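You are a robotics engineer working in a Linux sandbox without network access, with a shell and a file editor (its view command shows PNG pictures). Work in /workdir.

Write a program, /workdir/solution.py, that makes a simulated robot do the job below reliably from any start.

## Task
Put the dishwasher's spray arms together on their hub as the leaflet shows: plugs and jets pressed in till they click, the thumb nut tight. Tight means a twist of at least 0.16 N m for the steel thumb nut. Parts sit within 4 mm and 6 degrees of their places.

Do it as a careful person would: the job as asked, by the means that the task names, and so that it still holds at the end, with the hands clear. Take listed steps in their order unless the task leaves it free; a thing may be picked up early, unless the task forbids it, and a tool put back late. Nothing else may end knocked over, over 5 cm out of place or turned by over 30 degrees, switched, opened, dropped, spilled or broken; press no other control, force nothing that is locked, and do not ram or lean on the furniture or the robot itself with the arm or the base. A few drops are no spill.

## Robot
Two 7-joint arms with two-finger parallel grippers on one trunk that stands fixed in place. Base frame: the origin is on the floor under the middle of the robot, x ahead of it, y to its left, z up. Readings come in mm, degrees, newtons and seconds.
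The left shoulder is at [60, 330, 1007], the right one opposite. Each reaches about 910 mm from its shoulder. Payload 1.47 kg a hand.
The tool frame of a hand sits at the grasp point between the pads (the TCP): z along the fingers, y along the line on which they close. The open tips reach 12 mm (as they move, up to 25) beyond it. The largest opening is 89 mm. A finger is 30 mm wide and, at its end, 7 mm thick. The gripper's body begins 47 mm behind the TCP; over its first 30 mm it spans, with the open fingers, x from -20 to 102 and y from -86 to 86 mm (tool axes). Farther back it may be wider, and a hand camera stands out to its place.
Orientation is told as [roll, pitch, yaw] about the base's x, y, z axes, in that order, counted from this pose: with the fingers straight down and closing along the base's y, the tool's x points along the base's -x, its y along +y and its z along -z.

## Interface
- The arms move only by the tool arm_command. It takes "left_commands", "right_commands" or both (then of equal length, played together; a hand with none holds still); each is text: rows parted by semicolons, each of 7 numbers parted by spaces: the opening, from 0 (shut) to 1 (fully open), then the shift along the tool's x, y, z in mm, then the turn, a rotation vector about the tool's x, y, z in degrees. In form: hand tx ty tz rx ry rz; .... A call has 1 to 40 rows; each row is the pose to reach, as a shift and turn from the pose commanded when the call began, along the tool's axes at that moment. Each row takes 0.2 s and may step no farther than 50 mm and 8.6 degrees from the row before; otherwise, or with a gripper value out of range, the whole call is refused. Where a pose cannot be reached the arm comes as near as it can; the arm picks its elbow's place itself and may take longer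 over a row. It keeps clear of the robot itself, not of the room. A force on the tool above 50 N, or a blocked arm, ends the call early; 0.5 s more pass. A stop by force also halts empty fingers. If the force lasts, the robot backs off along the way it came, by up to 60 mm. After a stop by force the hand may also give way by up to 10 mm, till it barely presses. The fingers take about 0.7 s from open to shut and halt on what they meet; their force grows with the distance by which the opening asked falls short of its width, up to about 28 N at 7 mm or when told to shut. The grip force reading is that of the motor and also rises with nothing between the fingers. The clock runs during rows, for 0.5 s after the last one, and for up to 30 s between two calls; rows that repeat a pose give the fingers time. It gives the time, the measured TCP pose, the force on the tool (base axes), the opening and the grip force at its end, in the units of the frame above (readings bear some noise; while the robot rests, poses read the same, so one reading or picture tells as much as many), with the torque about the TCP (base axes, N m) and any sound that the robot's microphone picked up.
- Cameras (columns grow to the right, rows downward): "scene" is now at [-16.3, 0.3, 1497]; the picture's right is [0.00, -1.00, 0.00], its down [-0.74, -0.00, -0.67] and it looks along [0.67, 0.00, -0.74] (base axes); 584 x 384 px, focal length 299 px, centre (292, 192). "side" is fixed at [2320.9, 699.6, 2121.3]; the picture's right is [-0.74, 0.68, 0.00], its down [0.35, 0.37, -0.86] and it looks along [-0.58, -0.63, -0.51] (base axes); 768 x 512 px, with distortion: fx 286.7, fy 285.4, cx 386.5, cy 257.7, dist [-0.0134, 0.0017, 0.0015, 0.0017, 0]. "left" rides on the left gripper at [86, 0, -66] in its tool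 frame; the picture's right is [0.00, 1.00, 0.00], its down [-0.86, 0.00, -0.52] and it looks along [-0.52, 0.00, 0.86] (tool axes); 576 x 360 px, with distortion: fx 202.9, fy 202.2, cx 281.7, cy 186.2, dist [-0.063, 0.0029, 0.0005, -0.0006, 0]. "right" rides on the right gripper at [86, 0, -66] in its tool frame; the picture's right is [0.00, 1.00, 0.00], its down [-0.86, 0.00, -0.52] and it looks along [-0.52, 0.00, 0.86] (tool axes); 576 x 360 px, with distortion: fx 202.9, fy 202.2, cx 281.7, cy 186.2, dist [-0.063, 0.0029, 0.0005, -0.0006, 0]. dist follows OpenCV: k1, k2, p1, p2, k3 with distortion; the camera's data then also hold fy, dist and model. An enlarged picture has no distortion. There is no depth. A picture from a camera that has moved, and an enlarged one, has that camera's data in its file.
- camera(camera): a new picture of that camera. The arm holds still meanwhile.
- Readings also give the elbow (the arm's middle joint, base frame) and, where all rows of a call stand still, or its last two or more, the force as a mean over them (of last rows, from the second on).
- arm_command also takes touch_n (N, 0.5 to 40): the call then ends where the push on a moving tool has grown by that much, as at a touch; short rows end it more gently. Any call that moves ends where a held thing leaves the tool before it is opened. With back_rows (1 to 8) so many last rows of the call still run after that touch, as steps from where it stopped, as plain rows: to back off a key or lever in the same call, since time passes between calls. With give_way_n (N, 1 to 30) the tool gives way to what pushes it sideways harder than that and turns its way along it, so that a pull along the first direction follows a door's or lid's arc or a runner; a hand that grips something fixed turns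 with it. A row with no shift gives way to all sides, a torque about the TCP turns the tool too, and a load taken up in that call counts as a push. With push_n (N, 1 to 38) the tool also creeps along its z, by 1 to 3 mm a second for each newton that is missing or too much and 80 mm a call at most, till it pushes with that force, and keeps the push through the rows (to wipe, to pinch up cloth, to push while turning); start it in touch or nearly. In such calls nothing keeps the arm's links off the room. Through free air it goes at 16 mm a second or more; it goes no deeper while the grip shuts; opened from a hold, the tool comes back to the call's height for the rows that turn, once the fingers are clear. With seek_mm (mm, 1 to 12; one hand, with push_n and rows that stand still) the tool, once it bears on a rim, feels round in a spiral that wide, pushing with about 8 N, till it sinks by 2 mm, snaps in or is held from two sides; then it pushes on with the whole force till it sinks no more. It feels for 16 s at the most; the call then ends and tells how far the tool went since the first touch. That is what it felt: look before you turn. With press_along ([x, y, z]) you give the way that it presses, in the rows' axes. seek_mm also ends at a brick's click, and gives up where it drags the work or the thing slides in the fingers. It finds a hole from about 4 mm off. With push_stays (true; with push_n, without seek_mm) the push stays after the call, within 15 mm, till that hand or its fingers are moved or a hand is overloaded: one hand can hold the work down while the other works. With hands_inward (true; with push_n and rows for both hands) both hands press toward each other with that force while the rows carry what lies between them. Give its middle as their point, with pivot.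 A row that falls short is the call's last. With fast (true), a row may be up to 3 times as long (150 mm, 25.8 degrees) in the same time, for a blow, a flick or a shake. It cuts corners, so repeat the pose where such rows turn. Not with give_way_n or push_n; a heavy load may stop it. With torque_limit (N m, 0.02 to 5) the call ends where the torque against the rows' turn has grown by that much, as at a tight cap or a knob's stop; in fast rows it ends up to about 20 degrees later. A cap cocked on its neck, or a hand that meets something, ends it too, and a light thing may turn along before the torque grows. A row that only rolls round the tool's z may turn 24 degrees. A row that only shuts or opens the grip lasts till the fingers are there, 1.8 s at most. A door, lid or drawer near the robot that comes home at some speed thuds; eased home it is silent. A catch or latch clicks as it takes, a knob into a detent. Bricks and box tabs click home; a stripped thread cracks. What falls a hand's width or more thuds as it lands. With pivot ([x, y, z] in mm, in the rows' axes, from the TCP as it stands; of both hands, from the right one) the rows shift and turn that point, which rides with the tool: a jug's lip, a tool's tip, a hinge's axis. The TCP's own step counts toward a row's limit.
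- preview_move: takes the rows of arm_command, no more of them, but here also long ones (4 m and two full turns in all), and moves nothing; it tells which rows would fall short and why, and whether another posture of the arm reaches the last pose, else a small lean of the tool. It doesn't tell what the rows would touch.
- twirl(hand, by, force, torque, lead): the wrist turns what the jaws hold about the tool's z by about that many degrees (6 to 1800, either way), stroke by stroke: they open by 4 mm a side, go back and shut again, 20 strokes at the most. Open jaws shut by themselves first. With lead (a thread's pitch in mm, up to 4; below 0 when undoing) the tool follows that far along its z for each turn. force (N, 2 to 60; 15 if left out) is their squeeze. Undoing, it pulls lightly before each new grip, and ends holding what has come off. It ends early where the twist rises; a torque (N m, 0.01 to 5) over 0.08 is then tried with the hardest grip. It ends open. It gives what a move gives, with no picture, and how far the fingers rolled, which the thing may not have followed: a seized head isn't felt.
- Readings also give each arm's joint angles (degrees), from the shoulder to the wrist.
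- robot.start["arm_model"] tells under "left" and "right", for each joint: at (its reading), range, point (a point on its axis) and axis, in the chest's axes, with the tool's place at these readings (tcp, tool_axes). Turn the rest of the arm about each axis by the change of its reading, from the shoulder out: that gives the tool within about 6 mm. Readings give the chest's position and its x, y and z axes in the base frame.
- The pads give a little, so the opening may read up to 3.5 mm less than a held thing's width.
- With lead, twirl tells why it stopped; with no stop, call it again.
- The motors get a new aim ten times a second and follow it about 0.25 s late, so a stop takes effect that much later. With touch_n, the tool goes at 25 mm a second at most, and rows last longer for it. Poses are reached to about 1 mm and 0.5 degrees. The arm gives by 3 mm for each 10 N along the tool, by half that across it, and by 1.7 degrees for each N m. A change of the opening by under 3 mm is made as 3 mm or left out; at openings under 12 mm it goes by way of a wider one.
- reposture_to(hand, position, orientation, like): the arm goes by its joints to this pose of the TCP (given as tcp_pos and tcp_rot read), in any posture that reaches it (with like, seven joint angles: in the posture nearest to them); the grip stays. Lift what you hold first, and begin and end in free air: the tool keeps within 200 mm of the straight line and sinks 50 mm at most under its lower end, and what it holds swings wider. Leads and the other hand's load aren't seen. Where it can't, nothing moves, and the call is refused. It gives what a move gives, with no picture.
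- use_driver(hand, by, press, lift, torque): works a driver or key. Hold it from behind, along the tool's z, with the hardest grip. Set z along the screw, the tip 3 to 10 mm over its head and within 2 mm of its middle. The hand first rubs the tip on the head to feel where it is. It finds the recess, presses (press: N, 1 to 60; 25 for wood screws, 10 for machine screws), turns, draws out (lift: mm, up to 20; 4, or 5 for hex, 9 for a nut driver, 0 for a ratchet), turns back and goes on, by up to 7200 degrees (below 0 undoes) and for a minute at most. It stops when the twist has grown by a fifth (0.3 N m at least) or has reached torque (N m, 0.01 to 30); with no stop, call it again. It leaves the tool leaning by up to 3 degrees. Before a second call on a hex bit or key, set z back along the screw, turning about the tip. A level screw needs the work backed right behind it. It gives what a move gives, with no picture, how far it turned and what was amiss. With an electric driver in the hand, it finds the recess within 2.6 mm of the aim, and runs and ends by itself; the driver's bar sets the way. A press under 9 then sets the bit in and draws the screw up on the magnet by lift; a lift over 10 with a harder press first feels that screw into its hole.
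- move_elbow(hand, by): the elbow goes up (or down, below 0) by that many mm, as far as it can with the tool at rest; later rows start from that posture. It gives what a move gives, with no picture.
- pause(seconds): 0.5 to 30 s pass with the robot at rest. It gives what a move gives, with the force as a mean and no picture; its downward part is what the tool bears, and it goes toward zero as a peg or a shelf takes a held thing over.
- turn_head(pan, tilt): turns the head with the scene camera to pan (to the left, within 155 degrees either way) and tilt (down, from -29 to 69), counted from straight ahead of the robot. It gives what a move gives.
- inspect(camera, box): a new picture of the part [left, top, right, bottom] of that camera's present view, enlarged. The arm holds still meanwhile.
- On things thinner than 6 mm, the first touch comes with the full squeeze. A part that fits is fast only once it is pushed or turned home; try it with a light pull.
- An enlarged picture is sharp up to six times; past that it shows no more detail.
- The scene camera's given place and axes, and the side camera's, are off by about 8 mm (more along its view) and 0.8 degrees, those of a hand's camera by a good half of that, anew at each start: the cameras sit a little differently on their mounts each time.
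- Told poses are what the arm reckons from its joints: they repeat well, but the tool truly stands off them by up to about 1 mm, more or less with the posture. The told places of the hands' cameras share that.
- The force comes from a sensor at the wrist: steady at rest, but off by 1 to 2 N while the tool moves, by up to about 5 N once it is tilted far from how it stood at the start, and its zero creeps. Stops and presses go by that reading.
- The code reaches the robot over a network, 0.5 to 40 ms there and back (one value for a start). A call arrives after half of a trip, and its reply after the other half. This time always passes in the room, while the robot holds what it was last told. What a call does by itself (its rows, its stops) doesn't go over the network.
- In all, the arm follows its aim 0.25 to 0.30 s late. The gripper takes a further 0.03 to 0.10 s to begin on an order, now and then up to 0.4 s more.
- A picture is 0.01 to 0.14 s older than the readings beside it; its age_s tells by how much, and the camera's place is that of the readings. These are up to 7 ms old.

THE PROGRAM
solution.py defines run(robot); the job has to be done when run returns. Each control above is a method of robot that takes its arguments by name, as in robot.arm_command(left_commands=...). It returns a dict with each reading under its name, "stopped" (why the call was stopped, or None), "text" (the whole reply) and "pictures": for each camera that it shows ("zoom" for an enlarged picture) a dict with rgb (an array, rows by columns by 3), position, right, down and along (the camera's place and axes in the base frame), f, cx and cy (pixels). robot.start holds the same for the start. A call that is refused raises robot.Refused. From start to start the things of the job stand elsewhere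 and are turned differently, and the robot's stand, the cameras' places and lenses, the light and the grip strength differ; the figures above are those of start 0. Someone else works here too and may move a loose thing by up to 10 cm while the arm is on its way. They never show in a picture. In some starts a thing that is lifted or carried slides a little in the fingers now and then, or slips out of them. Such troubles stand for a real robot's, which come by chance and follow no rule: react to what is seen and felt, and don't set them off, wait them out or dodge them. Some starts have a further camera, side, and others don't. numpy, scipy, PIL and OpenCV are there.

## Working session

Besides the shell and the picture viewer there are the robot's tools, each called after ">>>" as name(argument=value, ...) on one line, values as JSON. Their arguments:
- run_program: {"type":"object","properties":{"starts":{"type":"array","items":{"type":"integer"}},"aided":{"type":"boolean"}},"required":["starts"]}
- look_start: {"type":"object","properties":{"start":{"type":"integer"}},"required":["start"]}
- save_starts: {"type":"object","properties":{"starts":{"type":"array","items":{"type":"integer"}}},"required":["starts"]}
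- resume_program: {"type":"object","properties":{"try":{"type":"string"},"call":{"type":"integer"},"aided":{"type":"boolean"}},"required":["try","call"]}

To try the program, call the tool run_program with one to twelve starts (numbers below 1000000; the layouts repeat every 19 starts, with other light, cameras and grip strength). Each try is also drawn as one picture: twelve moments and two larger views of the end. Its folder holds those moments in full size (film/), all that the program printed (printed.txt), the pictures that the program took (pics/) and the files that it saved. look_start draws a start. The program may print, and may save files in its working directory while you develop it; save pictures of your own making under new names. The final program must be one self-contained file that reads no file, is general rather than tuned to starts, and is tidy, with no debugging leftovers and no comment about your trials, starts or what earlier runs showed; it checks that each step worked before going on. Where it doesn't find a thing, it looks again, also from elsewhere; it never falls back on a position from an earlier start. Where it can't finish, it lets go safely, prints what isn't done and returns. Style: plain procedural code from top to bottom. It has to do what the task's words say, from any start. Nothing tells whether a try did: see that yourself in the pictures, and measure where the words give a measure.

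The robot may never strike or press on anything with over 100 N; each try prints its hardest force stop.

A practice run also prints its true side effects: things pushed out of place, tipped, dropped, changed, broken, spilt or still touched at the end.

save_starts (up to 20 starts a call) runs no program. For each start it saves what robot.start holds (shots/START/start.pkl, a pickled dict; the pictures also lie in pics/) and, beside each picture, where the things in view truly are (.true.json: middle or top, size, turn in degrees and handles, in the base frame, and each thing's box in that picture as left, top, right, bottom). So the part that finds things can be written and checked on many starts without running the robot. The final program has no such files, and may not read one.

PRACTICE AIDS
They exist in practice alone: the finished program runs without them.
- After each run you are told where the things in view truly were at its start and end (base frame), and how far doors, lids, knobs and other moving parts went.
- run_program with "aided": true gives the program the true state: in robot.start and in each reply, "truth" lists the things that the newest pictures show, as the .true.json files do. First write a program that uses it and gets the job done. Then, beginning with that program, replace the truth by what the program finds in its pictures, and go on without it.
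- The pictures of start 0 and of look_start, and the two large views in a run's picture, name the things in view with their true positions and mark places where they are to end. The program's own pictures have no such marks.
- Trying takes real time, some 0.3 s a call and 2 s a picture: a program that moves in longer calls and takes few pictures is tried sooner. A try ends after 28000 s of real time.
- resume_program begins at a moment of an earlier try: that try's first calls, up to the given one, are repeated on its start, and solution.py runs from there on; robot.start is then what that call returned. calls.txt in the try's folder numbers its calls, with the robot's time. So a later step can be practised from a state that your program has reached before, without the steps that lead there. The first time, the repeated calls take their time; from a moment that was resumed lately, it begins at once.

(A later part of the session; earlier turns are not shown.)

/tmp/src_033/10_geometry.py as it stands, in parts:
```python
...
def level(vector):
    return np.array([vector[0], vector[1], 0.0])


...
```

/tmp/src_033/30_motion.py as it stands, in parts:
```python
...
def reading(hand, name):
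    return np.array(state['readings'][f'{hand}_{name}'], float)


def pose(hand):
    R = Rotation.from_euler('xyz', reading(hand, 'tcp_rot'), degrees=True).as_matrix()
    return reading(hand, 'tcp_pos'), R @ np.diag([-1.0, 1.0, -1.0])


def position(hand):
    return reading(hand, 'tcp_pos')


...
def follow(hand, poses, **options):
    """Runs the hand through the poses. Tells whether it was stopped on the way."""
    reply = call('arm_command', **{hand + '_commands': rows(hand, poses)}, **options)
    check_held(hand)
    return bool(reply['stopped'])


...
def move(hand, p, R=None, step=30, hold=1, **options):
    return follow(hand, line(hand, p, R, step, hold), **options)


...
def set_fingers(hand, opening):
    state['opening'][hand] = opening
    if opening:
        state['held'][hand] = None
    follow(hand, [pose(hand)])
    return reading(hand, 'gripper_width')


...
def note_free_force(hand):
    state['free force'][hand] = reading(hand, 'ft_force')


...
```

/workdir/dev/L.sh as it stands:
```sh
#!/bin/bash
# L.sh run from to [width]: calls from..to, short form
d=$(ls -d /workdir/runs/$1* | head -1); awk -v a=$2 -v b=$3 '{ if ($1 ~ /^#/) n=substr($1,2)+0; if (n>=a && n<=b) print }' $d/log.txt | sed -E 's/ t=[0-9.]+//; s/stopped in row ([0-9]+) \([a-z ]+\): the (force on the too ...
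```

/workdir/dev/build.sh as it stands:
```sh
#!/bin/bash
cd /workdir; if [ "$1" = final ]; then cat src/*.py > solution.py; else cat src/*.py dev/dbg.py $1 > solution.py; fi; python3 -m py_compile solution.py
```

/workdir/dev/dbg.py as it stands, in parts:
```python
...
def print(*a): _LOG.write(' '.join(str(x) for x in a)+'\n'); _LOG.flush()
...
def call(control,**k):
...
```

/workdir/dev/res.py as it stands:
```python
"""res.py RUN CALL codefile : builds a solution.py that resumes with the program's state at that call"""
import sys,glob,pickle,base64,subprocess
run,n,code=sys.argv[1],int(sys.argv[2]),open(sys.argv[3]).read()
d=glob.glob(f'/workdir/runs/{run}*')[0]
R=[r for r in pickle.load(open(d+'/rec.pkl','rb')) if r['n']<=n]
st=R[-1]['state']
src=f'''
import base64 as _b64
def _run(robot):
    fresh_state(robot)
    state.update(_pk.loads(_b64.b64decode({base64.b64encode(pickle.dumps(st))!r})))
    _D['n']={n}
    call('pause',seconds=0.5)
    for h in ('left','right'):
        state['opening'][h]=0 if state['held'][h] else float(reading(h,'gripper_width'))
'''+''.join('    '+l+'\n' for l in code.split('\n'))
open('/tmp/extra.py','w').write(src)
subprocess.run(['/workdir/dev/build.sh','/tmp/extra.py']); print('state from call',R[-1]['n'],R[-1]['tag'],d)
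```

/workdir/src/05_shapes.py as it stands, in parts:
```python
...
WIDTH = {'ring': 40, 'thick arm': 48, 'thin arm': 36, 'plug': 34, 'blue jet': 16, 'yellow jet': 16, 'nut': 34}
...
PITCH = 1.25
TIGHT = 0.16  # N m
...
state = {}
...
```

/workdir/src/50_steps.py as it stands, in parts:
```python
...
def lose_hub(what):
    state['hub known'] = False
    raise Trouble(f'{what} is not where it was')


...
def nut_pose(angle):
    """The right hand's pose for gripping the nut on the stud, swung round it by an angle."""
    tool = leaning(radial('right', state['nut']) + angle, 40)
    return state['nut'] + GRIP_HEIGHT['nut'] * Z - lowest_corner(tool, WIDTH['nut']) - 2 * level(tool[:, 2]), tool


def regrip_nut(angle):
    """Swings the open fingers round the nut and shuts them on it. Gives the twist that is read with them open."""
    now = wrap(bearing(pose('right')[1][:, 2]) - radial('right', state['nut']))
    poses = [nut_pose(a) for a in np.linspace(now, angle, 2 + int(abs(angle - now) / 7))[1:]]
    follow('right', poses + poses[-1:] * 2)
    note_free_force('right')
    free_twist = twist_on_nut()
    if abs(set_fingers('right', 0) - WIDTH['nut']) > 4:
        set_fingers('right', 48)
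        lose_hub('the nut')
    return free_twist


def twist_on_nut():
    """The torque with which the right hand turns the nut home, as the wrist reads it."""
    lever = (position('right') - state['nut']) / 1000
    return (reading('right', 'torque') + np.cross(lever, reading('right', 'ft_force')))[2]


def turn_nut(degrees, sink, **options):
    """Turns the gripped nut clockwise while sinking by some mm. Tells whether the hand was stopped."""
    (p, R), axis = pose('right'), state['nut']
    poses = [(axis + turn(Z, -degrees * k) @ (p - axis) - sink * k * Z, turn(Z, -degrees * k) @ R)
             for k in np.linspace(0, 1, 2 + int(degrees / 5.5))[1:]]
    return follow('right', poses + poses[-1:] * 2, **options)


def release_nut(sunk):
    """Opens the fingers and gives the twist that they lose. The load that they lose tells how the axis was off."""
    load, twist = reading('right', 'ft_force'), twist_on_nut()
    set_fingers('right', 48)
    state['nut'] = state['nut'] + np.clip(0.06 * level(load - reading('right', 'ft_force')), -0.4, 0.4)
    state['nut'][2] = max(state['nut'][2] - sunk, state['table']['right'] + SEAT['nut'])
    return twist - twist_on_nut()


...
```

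```bash
cd /workdir && cat > solution.py <<'EOF'
def run(robot):
    s = robot.start
    print({k: s[k] for k in s if k.startswith('right_') and 'joint' not in k and 'elbow' not in k}, s.get('stopped'))
    print([l for l in s['text'].split('\n') if not l.startswith(('left', 'right_', 'chest', 'head', 'time'))])
    r = robot.inspect(camera='right', box=[180, 150, 390, 340])
    print([(t['name'], t['centre'], t['yaw'], t['tilt']) for t in r.get('truth', []) if 'nut' in t['name'] or 'hub' in t['name'] or 'rinse arm' in t['name']])
EOF
```

```text
(no output)
```

>>> resume_program(try="064_start604995", call=530, aided=true)

```text
start 604995: the program ran to its end; ended at 694 s after 1 calls; force stops 0; side effects: sa nut is still touched; picture: runs/066_start604995/film.png
truly, at the start (base frame, mm): spray arm hub middle [765.0, 197.0, 805.0], turned -94.0 degrees; bearing ring middle [580.0, -202.0, 750.0], turned 0.0 degrees; thick wash arm middle [606.0, 161.0, 763.0], turned -90.0 degrees; thin rinse arm middle [536.0, 161.0, 762.0], turned -90.0 degrees; end plug middle [642.0, -204.0, 761.0], turned 0.0 degrees; end plug middle [642.0, -273.0, 761.0], turned -179.0 degrees; blue rinse jet middle [705.0, -203.0, 758.0], turned 0.0 degrees; blue rinse jet middle [760.0, -273.0, 758.0], turned 0.0 degrees; yellow rinse jet middle [705.0, -273.0, 758.0], turned 0.0 degrees; yellow rinse jet middle [760.0, -203.0, 758.0], turned 0.0 degrees; steel thumb nut middle [580.0, -276.0, 753.0], turned 0.0 degrees; spray arm tray middle [572.0, 161.0, 747.0], turned -90.0 degrees
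truly, at the end (base frame, mm): spray arm hub middle [738.0, 90.0, 805.0], turned -90.0 degrees; bearing ring middle [739.0, 89.0, 781.0], turned 15.0 degrees; thick wash arm middle [738.0, 89.0, 806.0], turned -58.0 degrees; thin rinse arm middle [738.0, 90.0, 843.0], turned -57.0 degrees; end plug middle [627.0, 266.0, 806.0], turned -148.0 degrees; end plug middle [849.0, -88.0, 806.0], turned 32.0 degrees; blue rinse jet middle [646.0, 233.0, 859.0], turned 34.0 degrees; blue rinse jet middle [829.0, -53.0, 859.0], turned 14.0 degrees; yellow rinse jet middle [695.0, 157.0, 859.0], turned 33.0 degrees; yellow rinse jet middle [781.0, 23.0, 859.0], turned 12.0 degrees; steel thumb nut middle [738.0, 90.0, 875.0], turned -21.0 degrees; spray arm tray middle [572.0, 161.0, 747.0], turned -90.0 degrees; leaflet middle [992.0, 157.0, 873.0], turned -87.0 degrees; jet tray middle [675.0, -238.0, 747.0], turned -89.0 degrees
{'right_tcp_pos': [737.1, 89.3, 896.7], 'right_tcp_rot': [0.1, 39.8, 171.9], 'right_ft_force': [-11.2, -1.8, 2.7], 'right_mean force': [-11.36, -2.07, 2.6], 'right_torque': [-0.18, 0.22, -0.08], 'right_gripper_width': 32.9, 'right_gripper_force': 28.0} None
["right joints allow a turn about the tool's z of: [140.0, -250.0]"]
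[('spray arm hub', [738.0, 90.0, 805.0], -90.0, 0), ('thin rinse arm', [738.0, 90.0, 843.0], -57.0, 0), ('steel thumb nut', [738.0, 90.0, 875.0], -21.0, 0)]
```

>>> resume_program(try="064_start604995", call=483, aided=true)

```text
start 604995: the program ran to its end; ended at 577 s after 1 calls; force stops 0; side effects: sa nut is still touched; picture: runs/067_start604995/film.png
truly, at the start (base frame, mm): spray arm hub middle [765.0, 197.0, 805.0], turned -94.0 degrees; bearing ring middle [580.0, -202.0, 750.0], turned 0.0 degrees; thick wash arm middle [606.0, 161.0, 763.0], turned -90.0 degrees; thin rinse arm middle [536.0, 161.0, 762.0], turned -90.0 degrees; end plug middle [642.0, -204.0, 761.0], turned 0.0 degrees; end plug middle [642.0, -273.0, 761.0], turned -179.0 degrees; blue rinse jet middle [705.0, -203.0, 758.0], turned 0.0 degrees; blue rinse jet middle [760.0, -273.0, 758.0], turned 0.0 degrees; yellow rinse jet middle [705.0, -273.0, 758.0], turned 0.0 degrees; yellow rinse jet middle [760.0, -203.0, 758.0], turned 0.0 degrees; steel thumb nut middle [580.0, -276.0, 753.0], turned 0.0 degrees; spray arm tray middle [572.0, 161.0, 747.0], turned -90.0 degrees
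truly, at the end (base frame, mm): spray arm hub middle [738.0, 90.0, 805.0], turned -90.0 degrees; bearing ring middle [739.0, 89.0, 781.0], turned 15.0 degrees; thick wash arm middle [738.0, 89.0, 806.0], turned -58.0 degrees; thin rinse arm middle [738.0, 90.0, 843.0], turned -57.0 degrees; end plug middle [627.0, 266.0, 806.0], turned -148.0 degrees; end plug middle [849.0, -88.0, 806.0], turned 32.0 degrees; blue rinse jet middle [647.0, 233.0, 859.0], turned 34.0 degrees; blue rinse jet middle [830.0, -53.0, 859.0], turned 14.0 degrees; yellow rinse jet middle [695.0, 157.0, 859.0], turned 33.0 degrees; yellow rinse jet middle [781.0, 23.0, 859.0], turned 12.0 degrees; steel thumb nut middle [740.0, 87.0, 878.0], turned 48.0 degrees; spray arm tray middle [572.0, 161.0, 747.0], turned -90.0 degrees; leaflet middle [992.0, 157.0, 873.0], turned -87.0 degrees; jet tray middle [675.0, -238.0, 747.0], turned -89.0 degrees
{'right_tcp_pos': [738.2, 83.8, 899.6], 'right_tcp_rot': [-0.2, 40.4, -118.5], 'right_ft_force': [-0.4, 0.8, 0.4], 'right_torque': [-0.09, -0.11, -0.1], 'right_gripper_width': 32.9, 'right_gripper_force': 28.3} stopped in row 5 (right hand): the force on the tool changed by as much as was asked; the commanded pose now lies on the row's line, as far along as the tool got
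["right joints allow a turn about the tool's z of: [240.0, -150.0]", "stopped in row 5 (right hand): the force on the tool changed by as much as was asked; the commanded pose now lies on the row's line, as far along as the tool got"]
[('spray arm hub', [738.0, 90.0, 805.0], -90.0, 0), ('thin rinse arm', [738.0, 90.0, 843.0], -57.0, 0), ('steel thumb nut', [740.0, 87.0, 878.0], 48.0, 1)]
```

>>> resume_program(try="064_start604995", call=490, aided=true)

```text
start 604995: the program ran to its end; ended at 594 s after 1 calls; force stops 0; side effects: sa nut is still touched; picture: runs/068_start604995/film.png
truly, at the start (base frame, mm): spray arm hub middle [765.0, 197.0, 805.0], turned -94.0 degrees; bearing ring middle [580.0, -202.0, 750.0], turned 0.0 degrees; thick wash arm middle [606.0, 161.0, 763.0], turned -90.0 degrees; thin rinse arm middle [536.0, 161.0, 762.0], turned -90.0 degrees; end plug middle [642.0, -204.0, 761.0], turned 0.0 degrees; end plug middle [642.0, -273.0, 761.0], turned -179.0 degrees; blue rinse jet middle [705.0, -203.0, 758.0], turned 0.0 degrees; blue rinse jet middle [760.0, -273.0, 758.0], turned 0.0 degrees; yellow rinse jet middle [705.0, -273.0, 758.0], turned 0.0 degrees; yellow rinse jet middle [760.0, -203.0, 758.0], turned 0.0 degrees; steel thumb nut middle [580.0, -276.0, 753.0], turned 0.0 degrees; spray arm tray middle [572.0, 161.0, 747.0], turned -90.0 degrees
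truly, at the end (base frame, mm): spray arm hub middle [738.0, 89.0, 805.0], turned -90.0 degrees; bearing ring middle [739.0, 89.0, 781.0], turned 15.0 degrees; thick wash arm middle [738.0, 89.0, 806.0], turned -58.0 degrees; thin rinse arm middle [738.0, 90.0, 843.0], turned -57.0 degrees; end plug middle [627.0, 265.0, 806.0], turned -148.0 degrees; end plug middle [849.0, -88.0, 806.0], turned 32.0 degrees; blue rinse jet middle [647.0, 233.0, 859.0], turned 34.0 degrees; blue rinse jet middle [830.0, -53.0, 859.0], turned 14.0 degrees; yellow rinse jet middle [695.0, 157.0, 859.0], turned 33.0 degrees; yellow rinse jet middle [781.0, 22.0, 859.0], turned 12.0 degrees; steel thumb nut middle [738.0, 89.0, 877.0], turned -103.0 degrees; spray arm tray middle [572.0, 161.0, 747.0], turned -90.0 degrees; leaflet middle [992.0, 157.0, 873.0], turned -87.0 degrees; jet tray middle [675.0, -238.0, 747.0], turned -89.0 degrees
{'right_tcp_pos': [733.9, 89.5, 900.6], 'right_tcp_rot': [-0.1, 40.4, 171.8], 'right_ft_force': [6.7, 2.0, 0.4], 'right_mean force': [6.86, 1.73, 0.45], 'right_torque': [-0.16, -0.15, -0.01], 'right_gripper_width': 33.7, 'right_gripper_force': 28.0} None
["right joints allow a turn about the tool's z of: [140.0, -250.0]"]
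[('spray arm hub', [738.0, 89.0, 805.0], -90.0, 0), ('thin rinse arm', [738.0, 90.0, 843.0], -57.0, 0), ('steel thumb nut', [738.0, 89.0, 877.0], -103.0, 0)]
```

>>> resume_program(try="064_start604995", call=594, aided=true)

```text
start 604995: the program ran to its end; ended at 855 s after 1 calls; force stops 0; side effects: sa nut is still touched; picture: runs/069_start604995/film.png
truly, at the start (base frame, mm): spray arm hub middle [765.0, 197.0, 805.0], turned -94.0 degrees; bearing ring middle [580.0, -202.0, 750.0], turned 0.0 degrees; thick wash arm middle [606.0, 161.0, 763.0], turned -90.0 degrees; thin rinse arm middle [536.0, 161.0, 762.0], turned -90.0 degrees; end plug middle [642.0, -204.0, 761.0], turned 0.0 degrees; end plug middle [642.0, -273.0, 761.0], turned -179.0 degrees; blue rinse jet middle [705.0, -203.0, 758.0], turned 0.0 degrees; blue rinse jet middle [760.0, -273.0, 758.0], turned 0.0 degrees; yellow rinse jet middle [705.0, -273.0, 758.0], turned 0.0 degrees; yellow rinse jet middle [760.0, -203.0, 758.0], turned 0.0 degrees; steel thumb nut middle [580.0, -276.0, 753.0], turned 0.0 degrees; spray arm tray middle [572.0, 161.0, 747.0], turned -90.0 degrees
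truly, at the end (base frame, mm): spray arm hub middle [735.0, 85.0, 805.0], turned -94.0 degrees; bearing ring middle [735.0, 84.0, 781.0], turned 11.0 degrees; thick wash arm middle [734.0, 84.0, 806.0], turned -63.0 degrees; thin rinse arm middle [735.0, 85.0, 843.0], turned -62.0 degrees; end plug middle [638.0, 269.0, 806.0], turned -153.0 degrees; end plug middle [830.0, -101.0, 806.0], turned 27.0 degrees; blue rinse jet middle [655.0, 235.0, 859.0], turned 29.0 degrees; blue rinse jet middle [814.0, -65.0, 859.0], turned 9.0 degrees; yellow rinse jet middle [697.0, 156.0, 859.0], turned 28.0 degrees; yellow rinse jet middle [772.0, 14.0, 859.0], turned 8.0 degrees; steel thumb nut middle [735.0, 85.0, 873.0], turned -22.0 degrees; spray arm tray middle [572.0, 161.0, 747.0], turned -90.0 degrees; leaflet middle [992.0, 157.0, 873.0], turned -87.0 degrees; jet tray middle [675.0, -238.0, 747.0], turned -89.0 degrees
{'right_tcp_pos': [743.5, 83.1, 892.6], 'right_tcp_rot': [0.5, 40.3, 171.9], 'right_ft_force': [10.3, -11.8, 3.0], 'right_mean force': [10.88, -11.98, 3.08], 'right_torque': [-0.24, -0.22, 0.03], 'right_gripper_width': 32.6, 'right_gripper_force': 28.0} None
["right joints allow a turn about the tool's z of: [140.0, -250.0]"]
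[('spray arm hub', [735.0, 85.0, 805.0], -94.0, 0), ('thin rinse arm', [735.0, 85.0, 843.0], -62.0, 0), ('steel thumb nut', [735.0, 85.0, 873.0], -22.0, 0)]
```

>>> resume_program(try="064_start604995", call=630, aided=true)

```text
start 604995: the program ran to its end; ended at 923 s after 1 calls; force stops 0; side effects: none; picture: runs/070_start604995/film.png
truly, at the start (base frame, mm): spray arm hub middle [765.0, 197.0, 805.0], turned -94.0 degrees; bearing ring middle [580.0, -202.0, 750.0], turned 0.0 degrees; thick wash arm middle [606.0, 161.0, 763.0], turned -90.0 degrees; thin rinse arm middle [536.0, 161.0, 762.0], turned -90.0 degrees; end plug middle [642.0, -204.0, 761.0], turned 0.0 degrees; end plug middle [642.0, -273.0, 761.0], turned -179.0 degrees; blue rinse jet middle [705.0, -203.0, 758.0], turned 0.0 degrees; blue rinse jet middle [760.0, -273.0, 758.0], turned 0.0 degrees; yellow rinse jet middle [705.0, -273.0, 758.0], turned 0.0 degrees; yellow rinse jet middle [760.0, -203.0, 758.0], turned 0.0 degrees; steel thumb nut middle [580.0, -276.0, 753.0], turned 0.0 degrees; spray arm tray middle [572.0, 161.0, 747.0], turned -90.0 degrees
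truly, at the end (base frame, mm): spray arm hub middle [734.0, 85.0, 805.0], turned -94.0 degrees; thick wash arm middle [734.0, 85.0, 806.0], turned -63.0 degrees; thin rinse arm middle [734.0, 86.0, 843.0], turned -62.0 degrees; end plug middle [638.0, 270.0, 806.0], turned -153.0 degrees; end plug middle [830.0, -101.0, 806.0], turned 27.0 degrees; blue rinse jet middle [655.0, 236.0, 859.0], turned 29.0 degrees; blue rinse jet middle [814.0, -65.0, 859.0], turned 9.0 degrees; yellow rinse jet middle [697.0, 156.0, 859.0], turned 28.0 degrees; yellow rinse jet middle [772.0, 15.0, 859.0], turned 7.0 degrees; steel thumb nut middle [734.0, 85.0, 873.0], turned -31.0 degrees; spray arm tray middle [572.0, 161.0, 747.0], turned -90.0 degrees; leaflet middle [992.0, 157.0, 873.0], turned -87.0 degrees; jet tray middle [675.0, -238.0, 747.0], turned -89.0 degrees
{'right_tcp_pos': [741.0, 87.2, 893.1], 'right_tcp_rot': [0.7, 40.5, -160.3], 'right_ft_force': [-0.5, 1.3, 0.3], 'right_mean force': [-0.66, 1.07, 0.27], 'right_torque': [-0.17, -0.05, -0.13], 'right_gripper_width': 48.1, 'right_gripper_force': 0.0} None
["right joints allow a turn about the tool's z of: [190.0, -220.0]"]
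[('spray arm hub', [734.0, 85.0, 805.0], -94.0, 0), ('thin rinse arm', [734.0, 86.0, 843.0], -62.0, 0), ('steel thumb nut', [734.0, 85.0, 873.0], -31.0, 0)]
```

>>> resume_program(try="064_start604995", call=592, aided=true)

```text
start 604995: the program ran to its end; ended at 850 s after 1 calls; force stops 0; side effects: sa nut is still touched; picture: runs/071_start604995/film.png
truly, at the start (base frame, mm): spray arm hub middle [765.0, 197.0, 805.0], turned -94.0 degrees; bearing ring middle [580.0, -202.0, 750.0], turned 0.0 degrees; thick wash arm middle [606.0, 161.0, 763.0], turned -90.0 degrees; thin rinse arm middle [536.0, 161.0, 762.0], turned -90.0 degrees; end plug middle [642.0, -204.0, 761.0], turned 0.0 degrees; end plug middle [642.0, -273.0, 761.0], turned -179.0 degrees; blue rinse jet middle [705.0, -203.0, 758.0], turned 0.0 degrees; blue rinse jet middle [760.0, -273.0, 758.0], turned 0.0 degrees; yellow rinse jet middle [705.0, -273.0, 758.0], turned 0.0 degrees; yellow rinse jet middle [760.0, -203.0, 758.0], turned 0.0 degrees; steel thumb nut middle [580.0, -276.0, 753.0], turned 0.0 degrees; spray arm tray middle [572.0, 161.0, 747.0], turned -90.0 degrees
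truly, at the end (base frame, mm): spray arm hub middle [735.0, 85.0, 805.0], turned -94.0 degrees; bearing ring middle [735.0, 85.0, 781.0], turned 11.0 degrees; thick wash arm middle [735.0, 84.0, 806.0], turned -62.0 degrees; thin rinse arm middle [735.0, 85.0, 843.0], turned -62.0 degrees; end plug middle [638.0, 269.0, 806.0], turned -152.0 degrees; end plug middle [831.0, -101.0, 806.0], turned 28.0 degrees; blue rinse jet middle [655.0, 235.0, 859.0], turned 30.0 degrees; yellow rinse jet middle [697.0, 156.0, 859.0], turned 28.0 degrees; steel thumb nut middle [735.0, 85.0, 873.0], turned 59.0 degrees; spray arm tray middle [572.0, 161.0, 747.0], turned -90.0 degrees; leaflet middle [992.0, 157.0, 873.0], turned -87.0 degrees; jet tray middle [675.0, -238.0, 747.0], turned -89.0 degrees
{'right_tcp_pos': [730.5, 97.2, 891.7], 'right_tcp_rot': [-0.7, 40.2, -108.5], 'right_ft_force': [3.1, -0.5, 0.2], 'right_mean force': [2.55, -1.56, 0.44], 'right_torque': [-0.16, -0.12, -0.08], 'right_gripper_width': 48.5, 'right_gripper_force': 2.0} None
["right joints allow a turn about the tool's z of: [250.0, -140.0]"]
[('spray arm hub', [735.0, 85.0, 805.0], -94.0, 0), ('thin rinse arm', [735.0, 85.0, 843.0], -62.0, 0), ('steel thumb nut', [735.0, 85.0, 873.0], 59.0, 0)]
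```

>>> resume_program(try="064_start604995", call=593, aided=true)

```text
start 604995: the program ran to its end; ended at 851 s after 1 calls; force stops 0; side effects: sa nut is still touched; picture: runs/072_start604995/film.png
truly, at the start (base frame, mm): spray arm hub middle [765.0, 197.0, 805.0], turned -94.0 degrees; bearing ring middle [580.0, -202.0, 750.0], turned 0.0 degrees; thick wash arm middle [606.0, 161.0, 763.0], turned -90.0 degrees; thin rinse arm middle [536.0, 161.0, 762.0], turned -90.0 degrees; end plug middle [642.0, -204.0, 761.0], turned 0.0 degrees; end plug middle [642.0, -273.0, 761.0], turned -179.0 degrees; blue rinse jet middle [705.0, -203.0, 758.0], turned 0.0 degrees; blue rinse jet middle [760.0, -273.0, 758.0], turned 0.0 degrees; yellow rinse jet middle [705.0, -273.0, 758.0], turned 0.0 degrees; yellow rinse jet middle [760.0, -203.0, 758.0], turned 0.0 degrees; steel thumb nut middle [580.0, -276.0, 753.0], turned 0.0 degrees; spray arm tray middle [572.0, 161.0, 747.0], turned -90.0 degrees
truly, at the end (base frame, mm): spray arm hub middle [735.0, 85.0, 805.0], turned -94.0 degrees; thick wash arm middle [734.0, 84.0, 806.0], turned -62.0 degrees; thin rinse arm middle [735.0, 85.0, 843.0], turned -62.0 degrees; end plug middle [638.0, 269.0, 806.0], turned -153.0 degrees; end plug middle [831.0, -101.0, 807.0], turned 27.0 degrees; blue rinse jet middle [655.0, 235.0, 859.0], turned 30.0 degrees; yellow rinse jet middle [697.0, 156.0, 859.0], turned 28.0 degrees; steel thumb nut middle [734.0, 85.0, 873.0], turned 57.0 degrees; spray arm tray middle [572.0, 161.0, 747.0], turned -90.0 degrees; leaflet middle [992.0, 157.0, 873.0], turned -87.0 degrees; jet tray middle [675.0, -238.0, 747.0], turned -89.0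 degrees
{'right_tcp_pos': [737.1, 93.1, 893.3], 'right_tcp_rot': [-0.1, 40.3, -108.6], 'right_ft_force': [16.4, -0.1, 0.4], 'right_mean force': [13.01, 0.18, -0.11], 'right_torque': [-0.06, -0.13, 0.08], 'right_gripper_width': 32.6, 'right_gripper_force': 28.0} None
["right joints allow a turn about the tool's z of: [250.0, -140.0]"]
[('spray arm hub', [735.0, 85.0, 805.0], -94.0, 0), ('thin rinse arm', [735.0, 85.0, 843.0], -62.0, 0), ('steel thumb nut', [734.0, 85.0, 873.0], 57.0, 0)]
```

```bash
cd /workdir && cat > /tmp/c.py <<'EOF'
state['held']['right'] = None
state['opening']['right'] = 48
state['mounted'].append('nut')
state['hub'] = np.array([738.0, 90.0, 738.0])
state['nut'] = state['hub'] + 129 * Z
state['nut'] = state['nut'] + position('right') - nut_pose(40)[0]
print('nut est', state['nut'])
for k in range(16):
    regrip_nut(40)
    stopped = turn_nut(80, PITCH * 80 / 360, torque_limit=1.5 * TIGHT)
    release_nut(PITCH * 80 / 360)
    print('nut est', state['nut'])
call('inspect', camera='right', box=[180, 150, 390, 340])
EOF
python3 dev/res.py 065_start604995 488 /tmp/c.py
```

```text
state from call 483 see_held /workdir/runs/065_start604995
```

>>> resume_program(try="064_start604995", call=488, aided=true)

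```text
start 604995: the program ran to its end; ended at 742 s after 66 calls; force stops 0; side effects: none; picture: runs/073_start604995/film.png
truly, at the start (base frame, mm): spray arm hub middle [765.0, 197.0, 805.0], turned -94.0 degrees; bearing ring middle [580.0, -202.0, 750.0], turned 0.0 degrees; thick wash arm middle [606.0, 161.0, 763.0], turned -90.0 degrees; thin rinse arm middle [536.0, 161.0, 762.0], turned -90.0 degrees; end plug middle [642.0, -204.0, 761.0], turned 0.0 degrees; end plug middle [642.0, -273.0, 761.0], turned -179.0 degrees; blue rinse jet middle [705.0, -203.0, 758.0], turned 0.0 degrees; blue rinse jet middle [760.0, -273.0, 758.0], turned 0.0 degrees; yellow rinse jet middle [705.0, -273.0, 758.0], turned 0.0 degrees; yellow rinse jet middle [760.0, -203.0, 758.0], turned 0.0 degrees; steel thumb nut middle [580.0, -276.0, 753.0], turned 0.0 degrees; spray arm tray middle [572.0, 161.0, 747.0], turned -90.0 degrees
truly, at the end (base frame, mm): spray arm hub middle [738.0, 89.0, 805.0], turned -90.0 degrees; bearing ring middle [739.0, 89.0, 781.0], turned 15.0 degrees; thick wash arm middle [738.0, 89.0, 806.0], turned -58.0 degrees; thin rinse arm middle [738.0, 90.0, 843.0], turned -57.0 degrees; end plug middle [627.0, 266.0, 806.0], turned -148.0 degrees; end plug middle [849.0, -88.0, 806.0], turned 32.0 degrees; blue rinse jet middle [647.0, 233.0, 859.0], turned 34.0 degrees; blue rinse jet middle [830.0, -53.0, 859.0], turned 14.0 degrees; yellow rinse jet middle [695.0, 157.0, 859.0], turned 33.0 degrees; yellow rinse jet middle [781.0, 22.0, 859.0], turned 12.0 degrees; steel thumb nut middle [738.0, 89.0, 873.0], turned 134.0 degrees; spray arm tray middle [572.0, 161.0, 747.0], turned -90.0 degrees; leaflet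 middle [992.0, 157.0, 873.0], turned -87.0 degrees; jet tray middle [675.0, -238.0, 747.0], turned -89.0 degrees
```

```bash
cd /workdir && J=1 dev/L.sh 073_start604995 0 560 200 | sed -E 's/ r p=/ /' | head -64
```

```text
nut est [738.6  90.2 868.1]
  #490 736.9 85 900.9 r=-0.1 39.8 -108.2 F=-0.7 0.7 0.2 w=48.5 j=13 56 23 60 16 40 -60  
  #491 737.1 84.7 900.8 r=-0.3 40.2 -108.3 F=-0.1 0.4 0.3 w=33.7 j=13 56 24 60 16 40 -60  
  #492 733.7 89.5 900.5 r=-0.2 40.6 171.6 F=1 -1.8 0.4 w=33.7 j=61 62 -45 62 11 38 48  
  #493 732.3 91.4 900.3 r=-0.2 40.6 171.6 F=-0.2 0.8 0.3 w=48.1 j=62 62 -45 61 10 38 48  
nut est [738.7  90.  867.8]
  #494 737.3 85.2 900.8 r=-0.1 39.9 -108.2 F=-0.1 0.9 0.5 w=48.1 j=14 56 22 60 17 40 -60  
  #495 737.2 85.2 900.8 r=-0.1 39.9 -108.2 F=-0.3 0.9 0.4 w=33.7 j=14 56 22 60 17 40 -60  
  #496 734.3 89.6 900.5 r=-0.2 39.9 171.4 F=2.4 0.6 0.2 w=33.7 j=61 62 -44 60 11 39 47  
  #497 733.2 90.2 900.3 r=-0.2 39.9 171.9 F=-0.6 1.1 0.5 w=48.1 j=61 62 -44 61 11 38 47  
nut est [738.9  90.  867.5]
  #498 737.6 84.8 900.3 r=0 39.9 -108.5 F=-0.5 0.9 0.3 w=48.1 j=14 56 22 60 17 40 -60  
  #499 736.9 85.4 900.4 r=-0.1 39.9 -108.6 F=-2.1 1 0.6 w=32.9 j=14 56 22 60 17 40 -60  
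  #500 734.4 89.8 900 r=0 39.9 171.2 F=-2.3 -1.2 0.8 w=32.9 j=60 62 -44 60 11 40 48  
  #501 734.3 90.7 899.8 r=0 39.9 171.7 F=-0.6 1 0.7 w=48.5 j=60 62 -44 60 11 39 47  
nut est [738.8  89.9 867.2]
  #502 737.7 85 900.3 r=-0.2 40 -108.4 F=-0.2 0.8 0.3 w=48.5 j=14 56 22 60 18 40 -60  
  #503 737.2 85.3 900.3 r=-0.3 40.1 -108.4 F=0.2 3 0.2 w=33.7 j=14 56 22 60 18 40 -61  
  #504 734.2 89.6 900 r=-0.3 40.1 171.3 F=-1.2 0.7 0.2 w=33.7 j=61 62 -45 61 12 39 47  
  #505 734 90.6 899.9 r=-0.3 40.1 171.3 F=-0.5 0.5 0.5 w=48.1 j=61 63 -45 60 12 39 47  
nut est [738.7  89.9 867. ]
  #506 736.9 83.7 899.9 r=0.2 40.1 -108.1 F=0.2 0.8 0.5 w=48.1 j=14 56 22 60 18 39 -61  
  #507 736.7 84.2 900.2 r=0 40.1 -108.1 F=-0.6 1.2 0.3 w=34.0 j=14 56 22 60 18 40 -61  
  #508 733.3 89.9 899.6 r=0.1 40 171.6 F=-1.2 -1.2 0.5 w=34.0 j=61 62 -45 60 11 39 47  
  #509 733 90.8 899.6 r=0.1 40 172.1 F=-0.7 0.9 0.2 w=48.1 j=61 62 -44 61 11 39 47  
nut est [738.7  89.8 866.7]
  #510 737.3 84.1 899.8 r=0.6 39.9 -108.1 F=-0.2 0.8 0.3 w=48.1 j=14 56 22 61 18 39 -60  
  #511 736.6 84.5 899.9 r=0.4 39.9 -108.1 F=-3.5 -0.6 0.5 w=33.3 j=14 56 22 61 18 39 -60  
  #512 733.6 89.6 899.5 r=0.6 39.7 171.8 F=-1.5 -1.6 0.4 w=32.9 j=61 63 -44 59 11 40 47  
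  #513 733.7 91.2 899.4 r=0.6 39.7 171.8 F=-0.4 1.1 0.2 w=48.5 j=60 63 -44 59 11 40 48  
nut est [738.6  89.6 866.4]
  #514 736.9 84.1 899.3 r=0.1 40.3 -108 F=-0.3 1 0.3 w=48.5 j=13 56 24 60 16 39 -61  
  #515 736.7 84.3 899.3 r=0 40.3 -108 F=-0.7 1.3 0.7 w=33.7 j=13 56 24 61 17 39 -61  
  #516 733.5 89.7 899.1 r=0 40.3 171.5 F=-1.3 -1.4 0.4 w=33.7 j=61 62 -45 61 11 39 48  
  #517 733.3 90.6 898.8 r=0 40.3 172 F=-0.4 1.2 0.5 w=48.1 j=61 62 -45 61 11 38 47  
nut est [738.6  89.5 866.1]
  #518 737 84.4 899.9 r=0.2 39.8 -108.1 F=-0.1 1 0.3 w=48.1 j=14 56 22 60 17 40 -60  
  #519 736.8 84.5 899.7 r=0.2 39.8 -108.1 F=-0.2 1.1 0.4 w=34.0 j=14 56 22 60 17 40 -60  
  #520 733.6 89.8 899 r=0.2 39.8 171.9 F=-1 0.8 0.4 w=34.0 j=61 62 -44 60 11 39 47  
  #521 733.6 89.8 899.1 r=0.2 39.8 172 F=-0.2 1.3 0.3 w=48.5 j=61 62 -44 60 11 39 47  
nut est [738.5  89.4 865.8]
  #522 736.6 84.2 898.5 r=0.1 40.1 -108.6 F=-0.2 0.9 -0.1 w=48.5 j=14 56 22 61 18 39 -60  
  #523 736.5 84.3 898.6 r=0.1 40.1 -108.5 F=0 1 0.1 w=33.3 j=14 56 22 61 18 39 -61  
  #524 733.4 89.9 898.1 r=0.3 39.9 171.6 F=-1.3 -1.4 0.4 w=33.3 j=61 63 -45 60 12 40 47  
  #525 733.3 91 898.1 r=0.3 39.9 171.6 F=-0.5 1.2 0.6 w=48.5 j=61 63 -45 60 12 40 47  
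nut est [738.5  89.3 865.6]
  #526 736.4 84.2 898.5 r=0 40 -108.3 F=-0.2 0.9 0.3 w=48.5 j=12 56 25 61 14 39 -59  
  #527 736.5 84.2 898.5 r=0 40 -108.4 F=-0.1 1 0.5 w=33.7 j=12 56 25 61 14 39 -59  
  #528 733 89.8 898.3 r=-0.1 40 171.7 F=-1 0.8 0.6 w=33.7 j=61 62 -44 61 11 38 47  
  #529 733 89.9 898.4 r=-0.1 40 171.7 F=-0.6 1.3 0.5 w=48.1 j=61 62 -44 61 11 38 47  
nut est [738.5  89.2 865.3]
  #530 737.4 83.7 897.9 r=0.1 40.2 -108.2 F=-0.6 1.3 0.2 w=48.1 j=13 56 23 60 17 39 -61  
  #531 736.8 84.5 898.1 r=-0.1 40.2 -108.3 F=-2.2 1.5 0.4 w=34.0 j=13 56 23 61 17 39 -61  
  #532 733.4 89.9 897.7 r=-0.1 40.3 171.8 F=-1.4 1.1 0.5 w=34.0 j=61 62 -45 61 11 38 47  
  #533 733.5 89.8 898 r=-0.1 40.3 171.8 F=-0.1 1 0.5 w=48.5 j=61 62 -45 61 11 38 47  
nut est [738.4  89.2 865. ]
  #534 737.3 84 897.7 r=0 39.7 -108.5 F=-0.6 1 0.1 w=48.5 j=14 56 22 60 17 40 -60  
  #535 736.7 83.9 897.9 r=-0.1 39.7 -108.5 F=-2.2 1.3 0.1 w=33.3 j=14 56 22 60 17 40 -60  
  #536 732.7 89.8 897.3 r=-0.3 40 171.2 F=-0.7 0.8 0.2 w=33.3 j=61 62 -45 61 11 39 48  
  #537 732.7 89.9 897.5 r=-0.3 40.1 171.2 F=-0.4 1 0.4 w=48.5 j=61 62 -45 61 11 39 48  
nut est [738.4  89.2 864.7]
  #538 736.7 83.8 897.7 r=-0.2 40.3 -108.4 F=-0.2 0.5 0.4 w=48.5 j=13 56 23 61 18 39 -61  
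  #539 736.6 83.9 897.6 r=-0.3 40.3 -108.4 F=-0.4 0.7 0.2 w=33.7 j=13 56 23 61 18 39 -61  
  #540 732.9 89.6 897.2 r=-0.2 40.1 172 F=-0.5 0.7 0.2 w=33.7 j=61 62 -45 62 12 38 46  
```

>>> resume_program(try="064_start604995", call=487, aided=true)

```text
start 604995: the program ran to its end; ended at 612 s after 12 calls; force stops 0; side effects: sa nut is still touched; picture: runs/074_start604995/film.png
truly, at the start (base frame, mm): spray arm hub middle [765.0, 197.0, 805.0], turned -94.0 degrees; bearing ring middle [580.0, -202.0, 750.0], turned 0.0 degrees; thick wash arm middle [606.0, 161.0, 763.0], turned -90.0 degrees; thin rinse arm middle [536.0, 161.0, 762.0], turned -90.0 degrees; end plug middle [642.0, -204.0, 761.0], turned 0.0 degrees; end plug middle [642.0, -273.0, 761.0], turned -179.0 degrees; blue rinse jet middle [705.0, -203.0, 758.0], turned 0.0 degrees; blue rinse jet middle [760.0, -273.0, 758.0], turned 0.0 degrees; yellow rinse jet middle [705.0, -273.0, 758.0], turned 0.0 degrees; yellow rinse jet middle [760.0, -203.0, 758.0], turned 0.0 degrees; steel thumb nut middle [580.0, -276.0, 753.0], turned 0.0 degrees; spray arm tray middle [572.0, 161.0, 747.0], turned -90.0 degrees
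truly, at the end (base frame, mm): spray arm hub middle [731.0, 81.0, 805.0], turned -98.0 degrees; bearing ring middle [732.0, 81.0, 781.0], turned 8.0 degrees; thick wash arm middle [731.0, 81.0, 806.0], turned -66.0 degrees; thin rinse arm middle [732.0, 82.0, 843.0], turned -66.0 degrees; end plug middle [647.0, 272.0, 806.0], turned -156.0 degrees; end plug middle [816.0, -110.0, 806.0], turned 24.0 degrees; blue rinse jet middle [662.0, 237.0, 859.0], turned 26.0 degrees; yellow rinse jet middle [699.0, 155.0, 859.0], turned 24.0 degrees; steel thumb nut middle [731.0, 81.0, 878.0], turned 92.0 degrees; spray arm tray middle [572.0, 161.0, 747.0], turned -90.0 degrees; leaflet middle [992.0, 157.0, 873.0], turned -87.0 degrees; jet tray middle [675.0, -238.0, 747.0], turned -89.0 degrees
```

```bash
cd /workdir && dev/L.sh 074_start604995 0 560 230 | sed -E 's/ r p=/ /' | head -34
```

```text
nut est [735.5  94.5 866.4]
  #490 733.8 89 899.2 r=-0.2 39.9 -107.8 F=-0.1 0.7 0.3 w=48.5 
  #491 737.1 86.2 899.6 r=0.2 39.9 -107.7 F=4 0.1 0.2 w=33.7 
  #492 732.9 88.5 899.3 r=0.5 40.5 172.2 F=17 0.8 0.4 w=32.9 
  #493 732.5 88.2 899.9 r=0.5 40.5 172.2 F=-0.1 0.7 0.3 w=48.5 
nut est [735.9  94.5 866.1]
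  #494 730.2 91.2 898.6 r=-0.5 39.9 -108 F=4.9 -2.4 -0.6 w=49.6 
  #495 736.6 87.5 900.5 r=0.4 40.2 -108 F=16 -1.8 0 w=32.9 
  #496 729.7 82.5 899.9 r=1.6 40.2 172.6 F=12.6 -13.8 2.4 w=32.9 
  #497 730.5 81.8 899.1 r=1.6 40.3 172.6 F=-0.2 0.9 0.2 w=48.5 
nut est [736.3  94.1 865.8]
  #498 722.8 108.6 898.1 r=-1.7 40.5 -107.8 F=1 1.4 2.8 w=48.8 
  #499 722.1 108.8 896 r=-2 40.5 -107.9 F=-1.2 1.9 0.4 w=0.0 
  #500 723.5 108.3 898.9 r=-1.8 40.9 -108.1 F=0.5 3.4 1.9 w=48.5 
Traceback (most recent call last):
  File "solution.py", line 1540, in run
    try: _run(robot)
         ~~~~^^^^^^^
  File "solution.py", line 1560, in _run
    regrip_nut(40)
    ~~~~~~~~~~^^^^
  File "solution.py", line 1259, in regrip_nut
    lose_hub('the nut')
    ~~~~~~~~^^^^^^^^^^^
  File "solution.py", line 901, in lose_hub
    raise Trouble(f'{what} is not where it was')
<run_path>.Trouble: the nut is not where it was

== end # 500 cpu 0
```

```bash
cd /workdir && python3 - <<'EOF'
p='src/50_steps.py'
s=open(p).read()
s=s.replace('''def regrip_nut(angle):
''','''def centre_on_nut():
    """Shut on the nut, the fingers draw the hand onto the stud's axis, which tells better where that axis is."""
    p, R = pose('right')
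    across = level(R[:, 1])
    state['nut'] = state['nut'] + (p - state['nut']) @ across * across


def regrip_nut(angle):
''')
s=s.replace('''    follow('right', poses + poses[-1:] * 2)
    note_free_force('right')
    free_twist = twist_on_nut()
    if abs(set_fingers('right', 0) - WIDTH['nut']) > 4:
        set_fingers('right', 48)
        lose_hub('the nut')
    return free_twist
''','''    follow('right', poses + poses[-1:] * 2)
    for _ in range(3):  # a hand that let go under a load comes out as far aside as it had given way
        if np.linalg.norm(position('right') - poses[-1][0]) > 2:
            move('right', *poses[-1], step=4, hold=2)
    note_free_force('right')
    free_twist = twist_on_nut()
    if abs(set_fingers('right', 0) - WIDTH['nut']) > 4:
        set_fingers('right', 48)
        lose_hub('the nut')
    centre_on_nut()
    return free_twist
''')
s=s.replace('''    """Opens the fingers and gives the twist that they lose. The load that they lose tells how the axis was off."""
    load, twist = reading('right', 'ft_force'), twist_on_nut()
    set_fingers('right', 48)
    state['nut'] = state['nut'] + np.clip(0.06 * level(load - reading('right', 'ft_force')), -0.4, 0.4)
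''','''    """Opens the fingers and gives the twist that they lose."""
    centre_on_nut()
    twist = twist_on_nut()
    set_fingers('right', 48)
''')
open(p,'w').write(s)
EOF
cat > /tmp/c.py <<'EOF'
state['held']['right'] = None
state['opening']['right'] = 48
state['mounted'].append('nut')
true = np.array([738.4, 89.4, 867.0])
state['nut'] = true.copy()
for off in ([-3, 5], [5, 3], [3, -5], [-5, -3], [0, 7], [-6, 0]):
    state['nut'] = state['nut'] + [*off, 0]
    print('OFF', off)
    for k in range(3):
        regrip_nut(40)
        stopped = turn_nut(80, PITCH * 80 / 360, torque_limit=1.5 * TIGHT)
        release_nut(PITCH * 80 / 360)
        print('nut est', state['nut'])
call('inspect', camera='right', box=[180, 150, 390, 340])
EOF
python3 dev/res.py 065_start604995 488 /tmp/c.py
```

```text
state from call 483 see_held /workdir/runs/065_start604995
```

>>> resume_program(try="064_start604995", call=487, aided=true)

```text
start 604995: the program ran to its end; ended at 767 s after 78 calls; force stops 0; side effects: none; picture: runs/075_start604995/film.png
truly, at the start (base frame, mm): spray arm hub middle [765.0, 197.0, 805.0], turned -94.0 degrees; bearing ring middle [580.0, -202.0, 750.0], turned 0.0 degrees; thick wash arm middle [606.0, 161.0, 763.0], turned -90.0 degrees; thin rinse arm middle [536.0, 161.0, 762.0], turned -90.0 degrees; end plug middle [642.0, -204.0, 761.0], turned 0.0 degrees; end plug middle [642.0, -273.0, 761.0], turned -179.0 degrees; blue rinse jet middle [705.0, -203.0, 758.0], turned 0.0 degrees; blue rinse jet middle [760.0, -273.0, 758.0], turned 0.0 degrees; yellow rinse jet middle [705.0, -273.0, 758.0], turned 0.0 degrees; yellow rinse jet middle [760.0, -203.0, 758.0], turned 0.0 degrees; steel thumb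 nut middle [580.0, -276.0, 753.0], turned 0.0 degrees; spray arm tray middle [572.0, 161.0, 747.0], turned -90.0 degrees
truly, at the end (base frame, mm): spray arm hub middle [738.0, 89.0, 805.0], turned -90.0 degrees; bearing ring middle [739.0, 89.0, 781.0], turned 15.0 degrees; thick wash arm middle [738.0, 89.0, 806.0], turned -58.0 degrees; thin rinse arm middle [738.0, 90.0, 843.0], turned -57.0 degrees; end plug middle [627.0, 266.0, 806.0], turned -148.0 degrees; end plug middle [849.0, -88.0, 806.0], turned 32.0 degrees; blue rinse jet middle [647.0, 233.0, 859.0], turned 34.0 degrees; blue rinse jet middle [830.0, -53.0, 859.0], turned 14.0 degrees; yellow rinse jet middle [695.0, 157.0, 859.0], turned 33.0 degrees; yellow rinse jet middle [781.0, 22.0, 859.0], turned 12.0 degrees; steel thumb nut middle [738.0, 89.0, 873.0], turned 73.0 degrees; spray arm tray middle [572.0, 161.0, 747.0], turned -90.0 degrees; leaflet middle [992.0, 157.0, 873.0], turned -87.0 degrees; jet tray middle [675.0, -238.0, 747.0], turned -89.0 degrees
```

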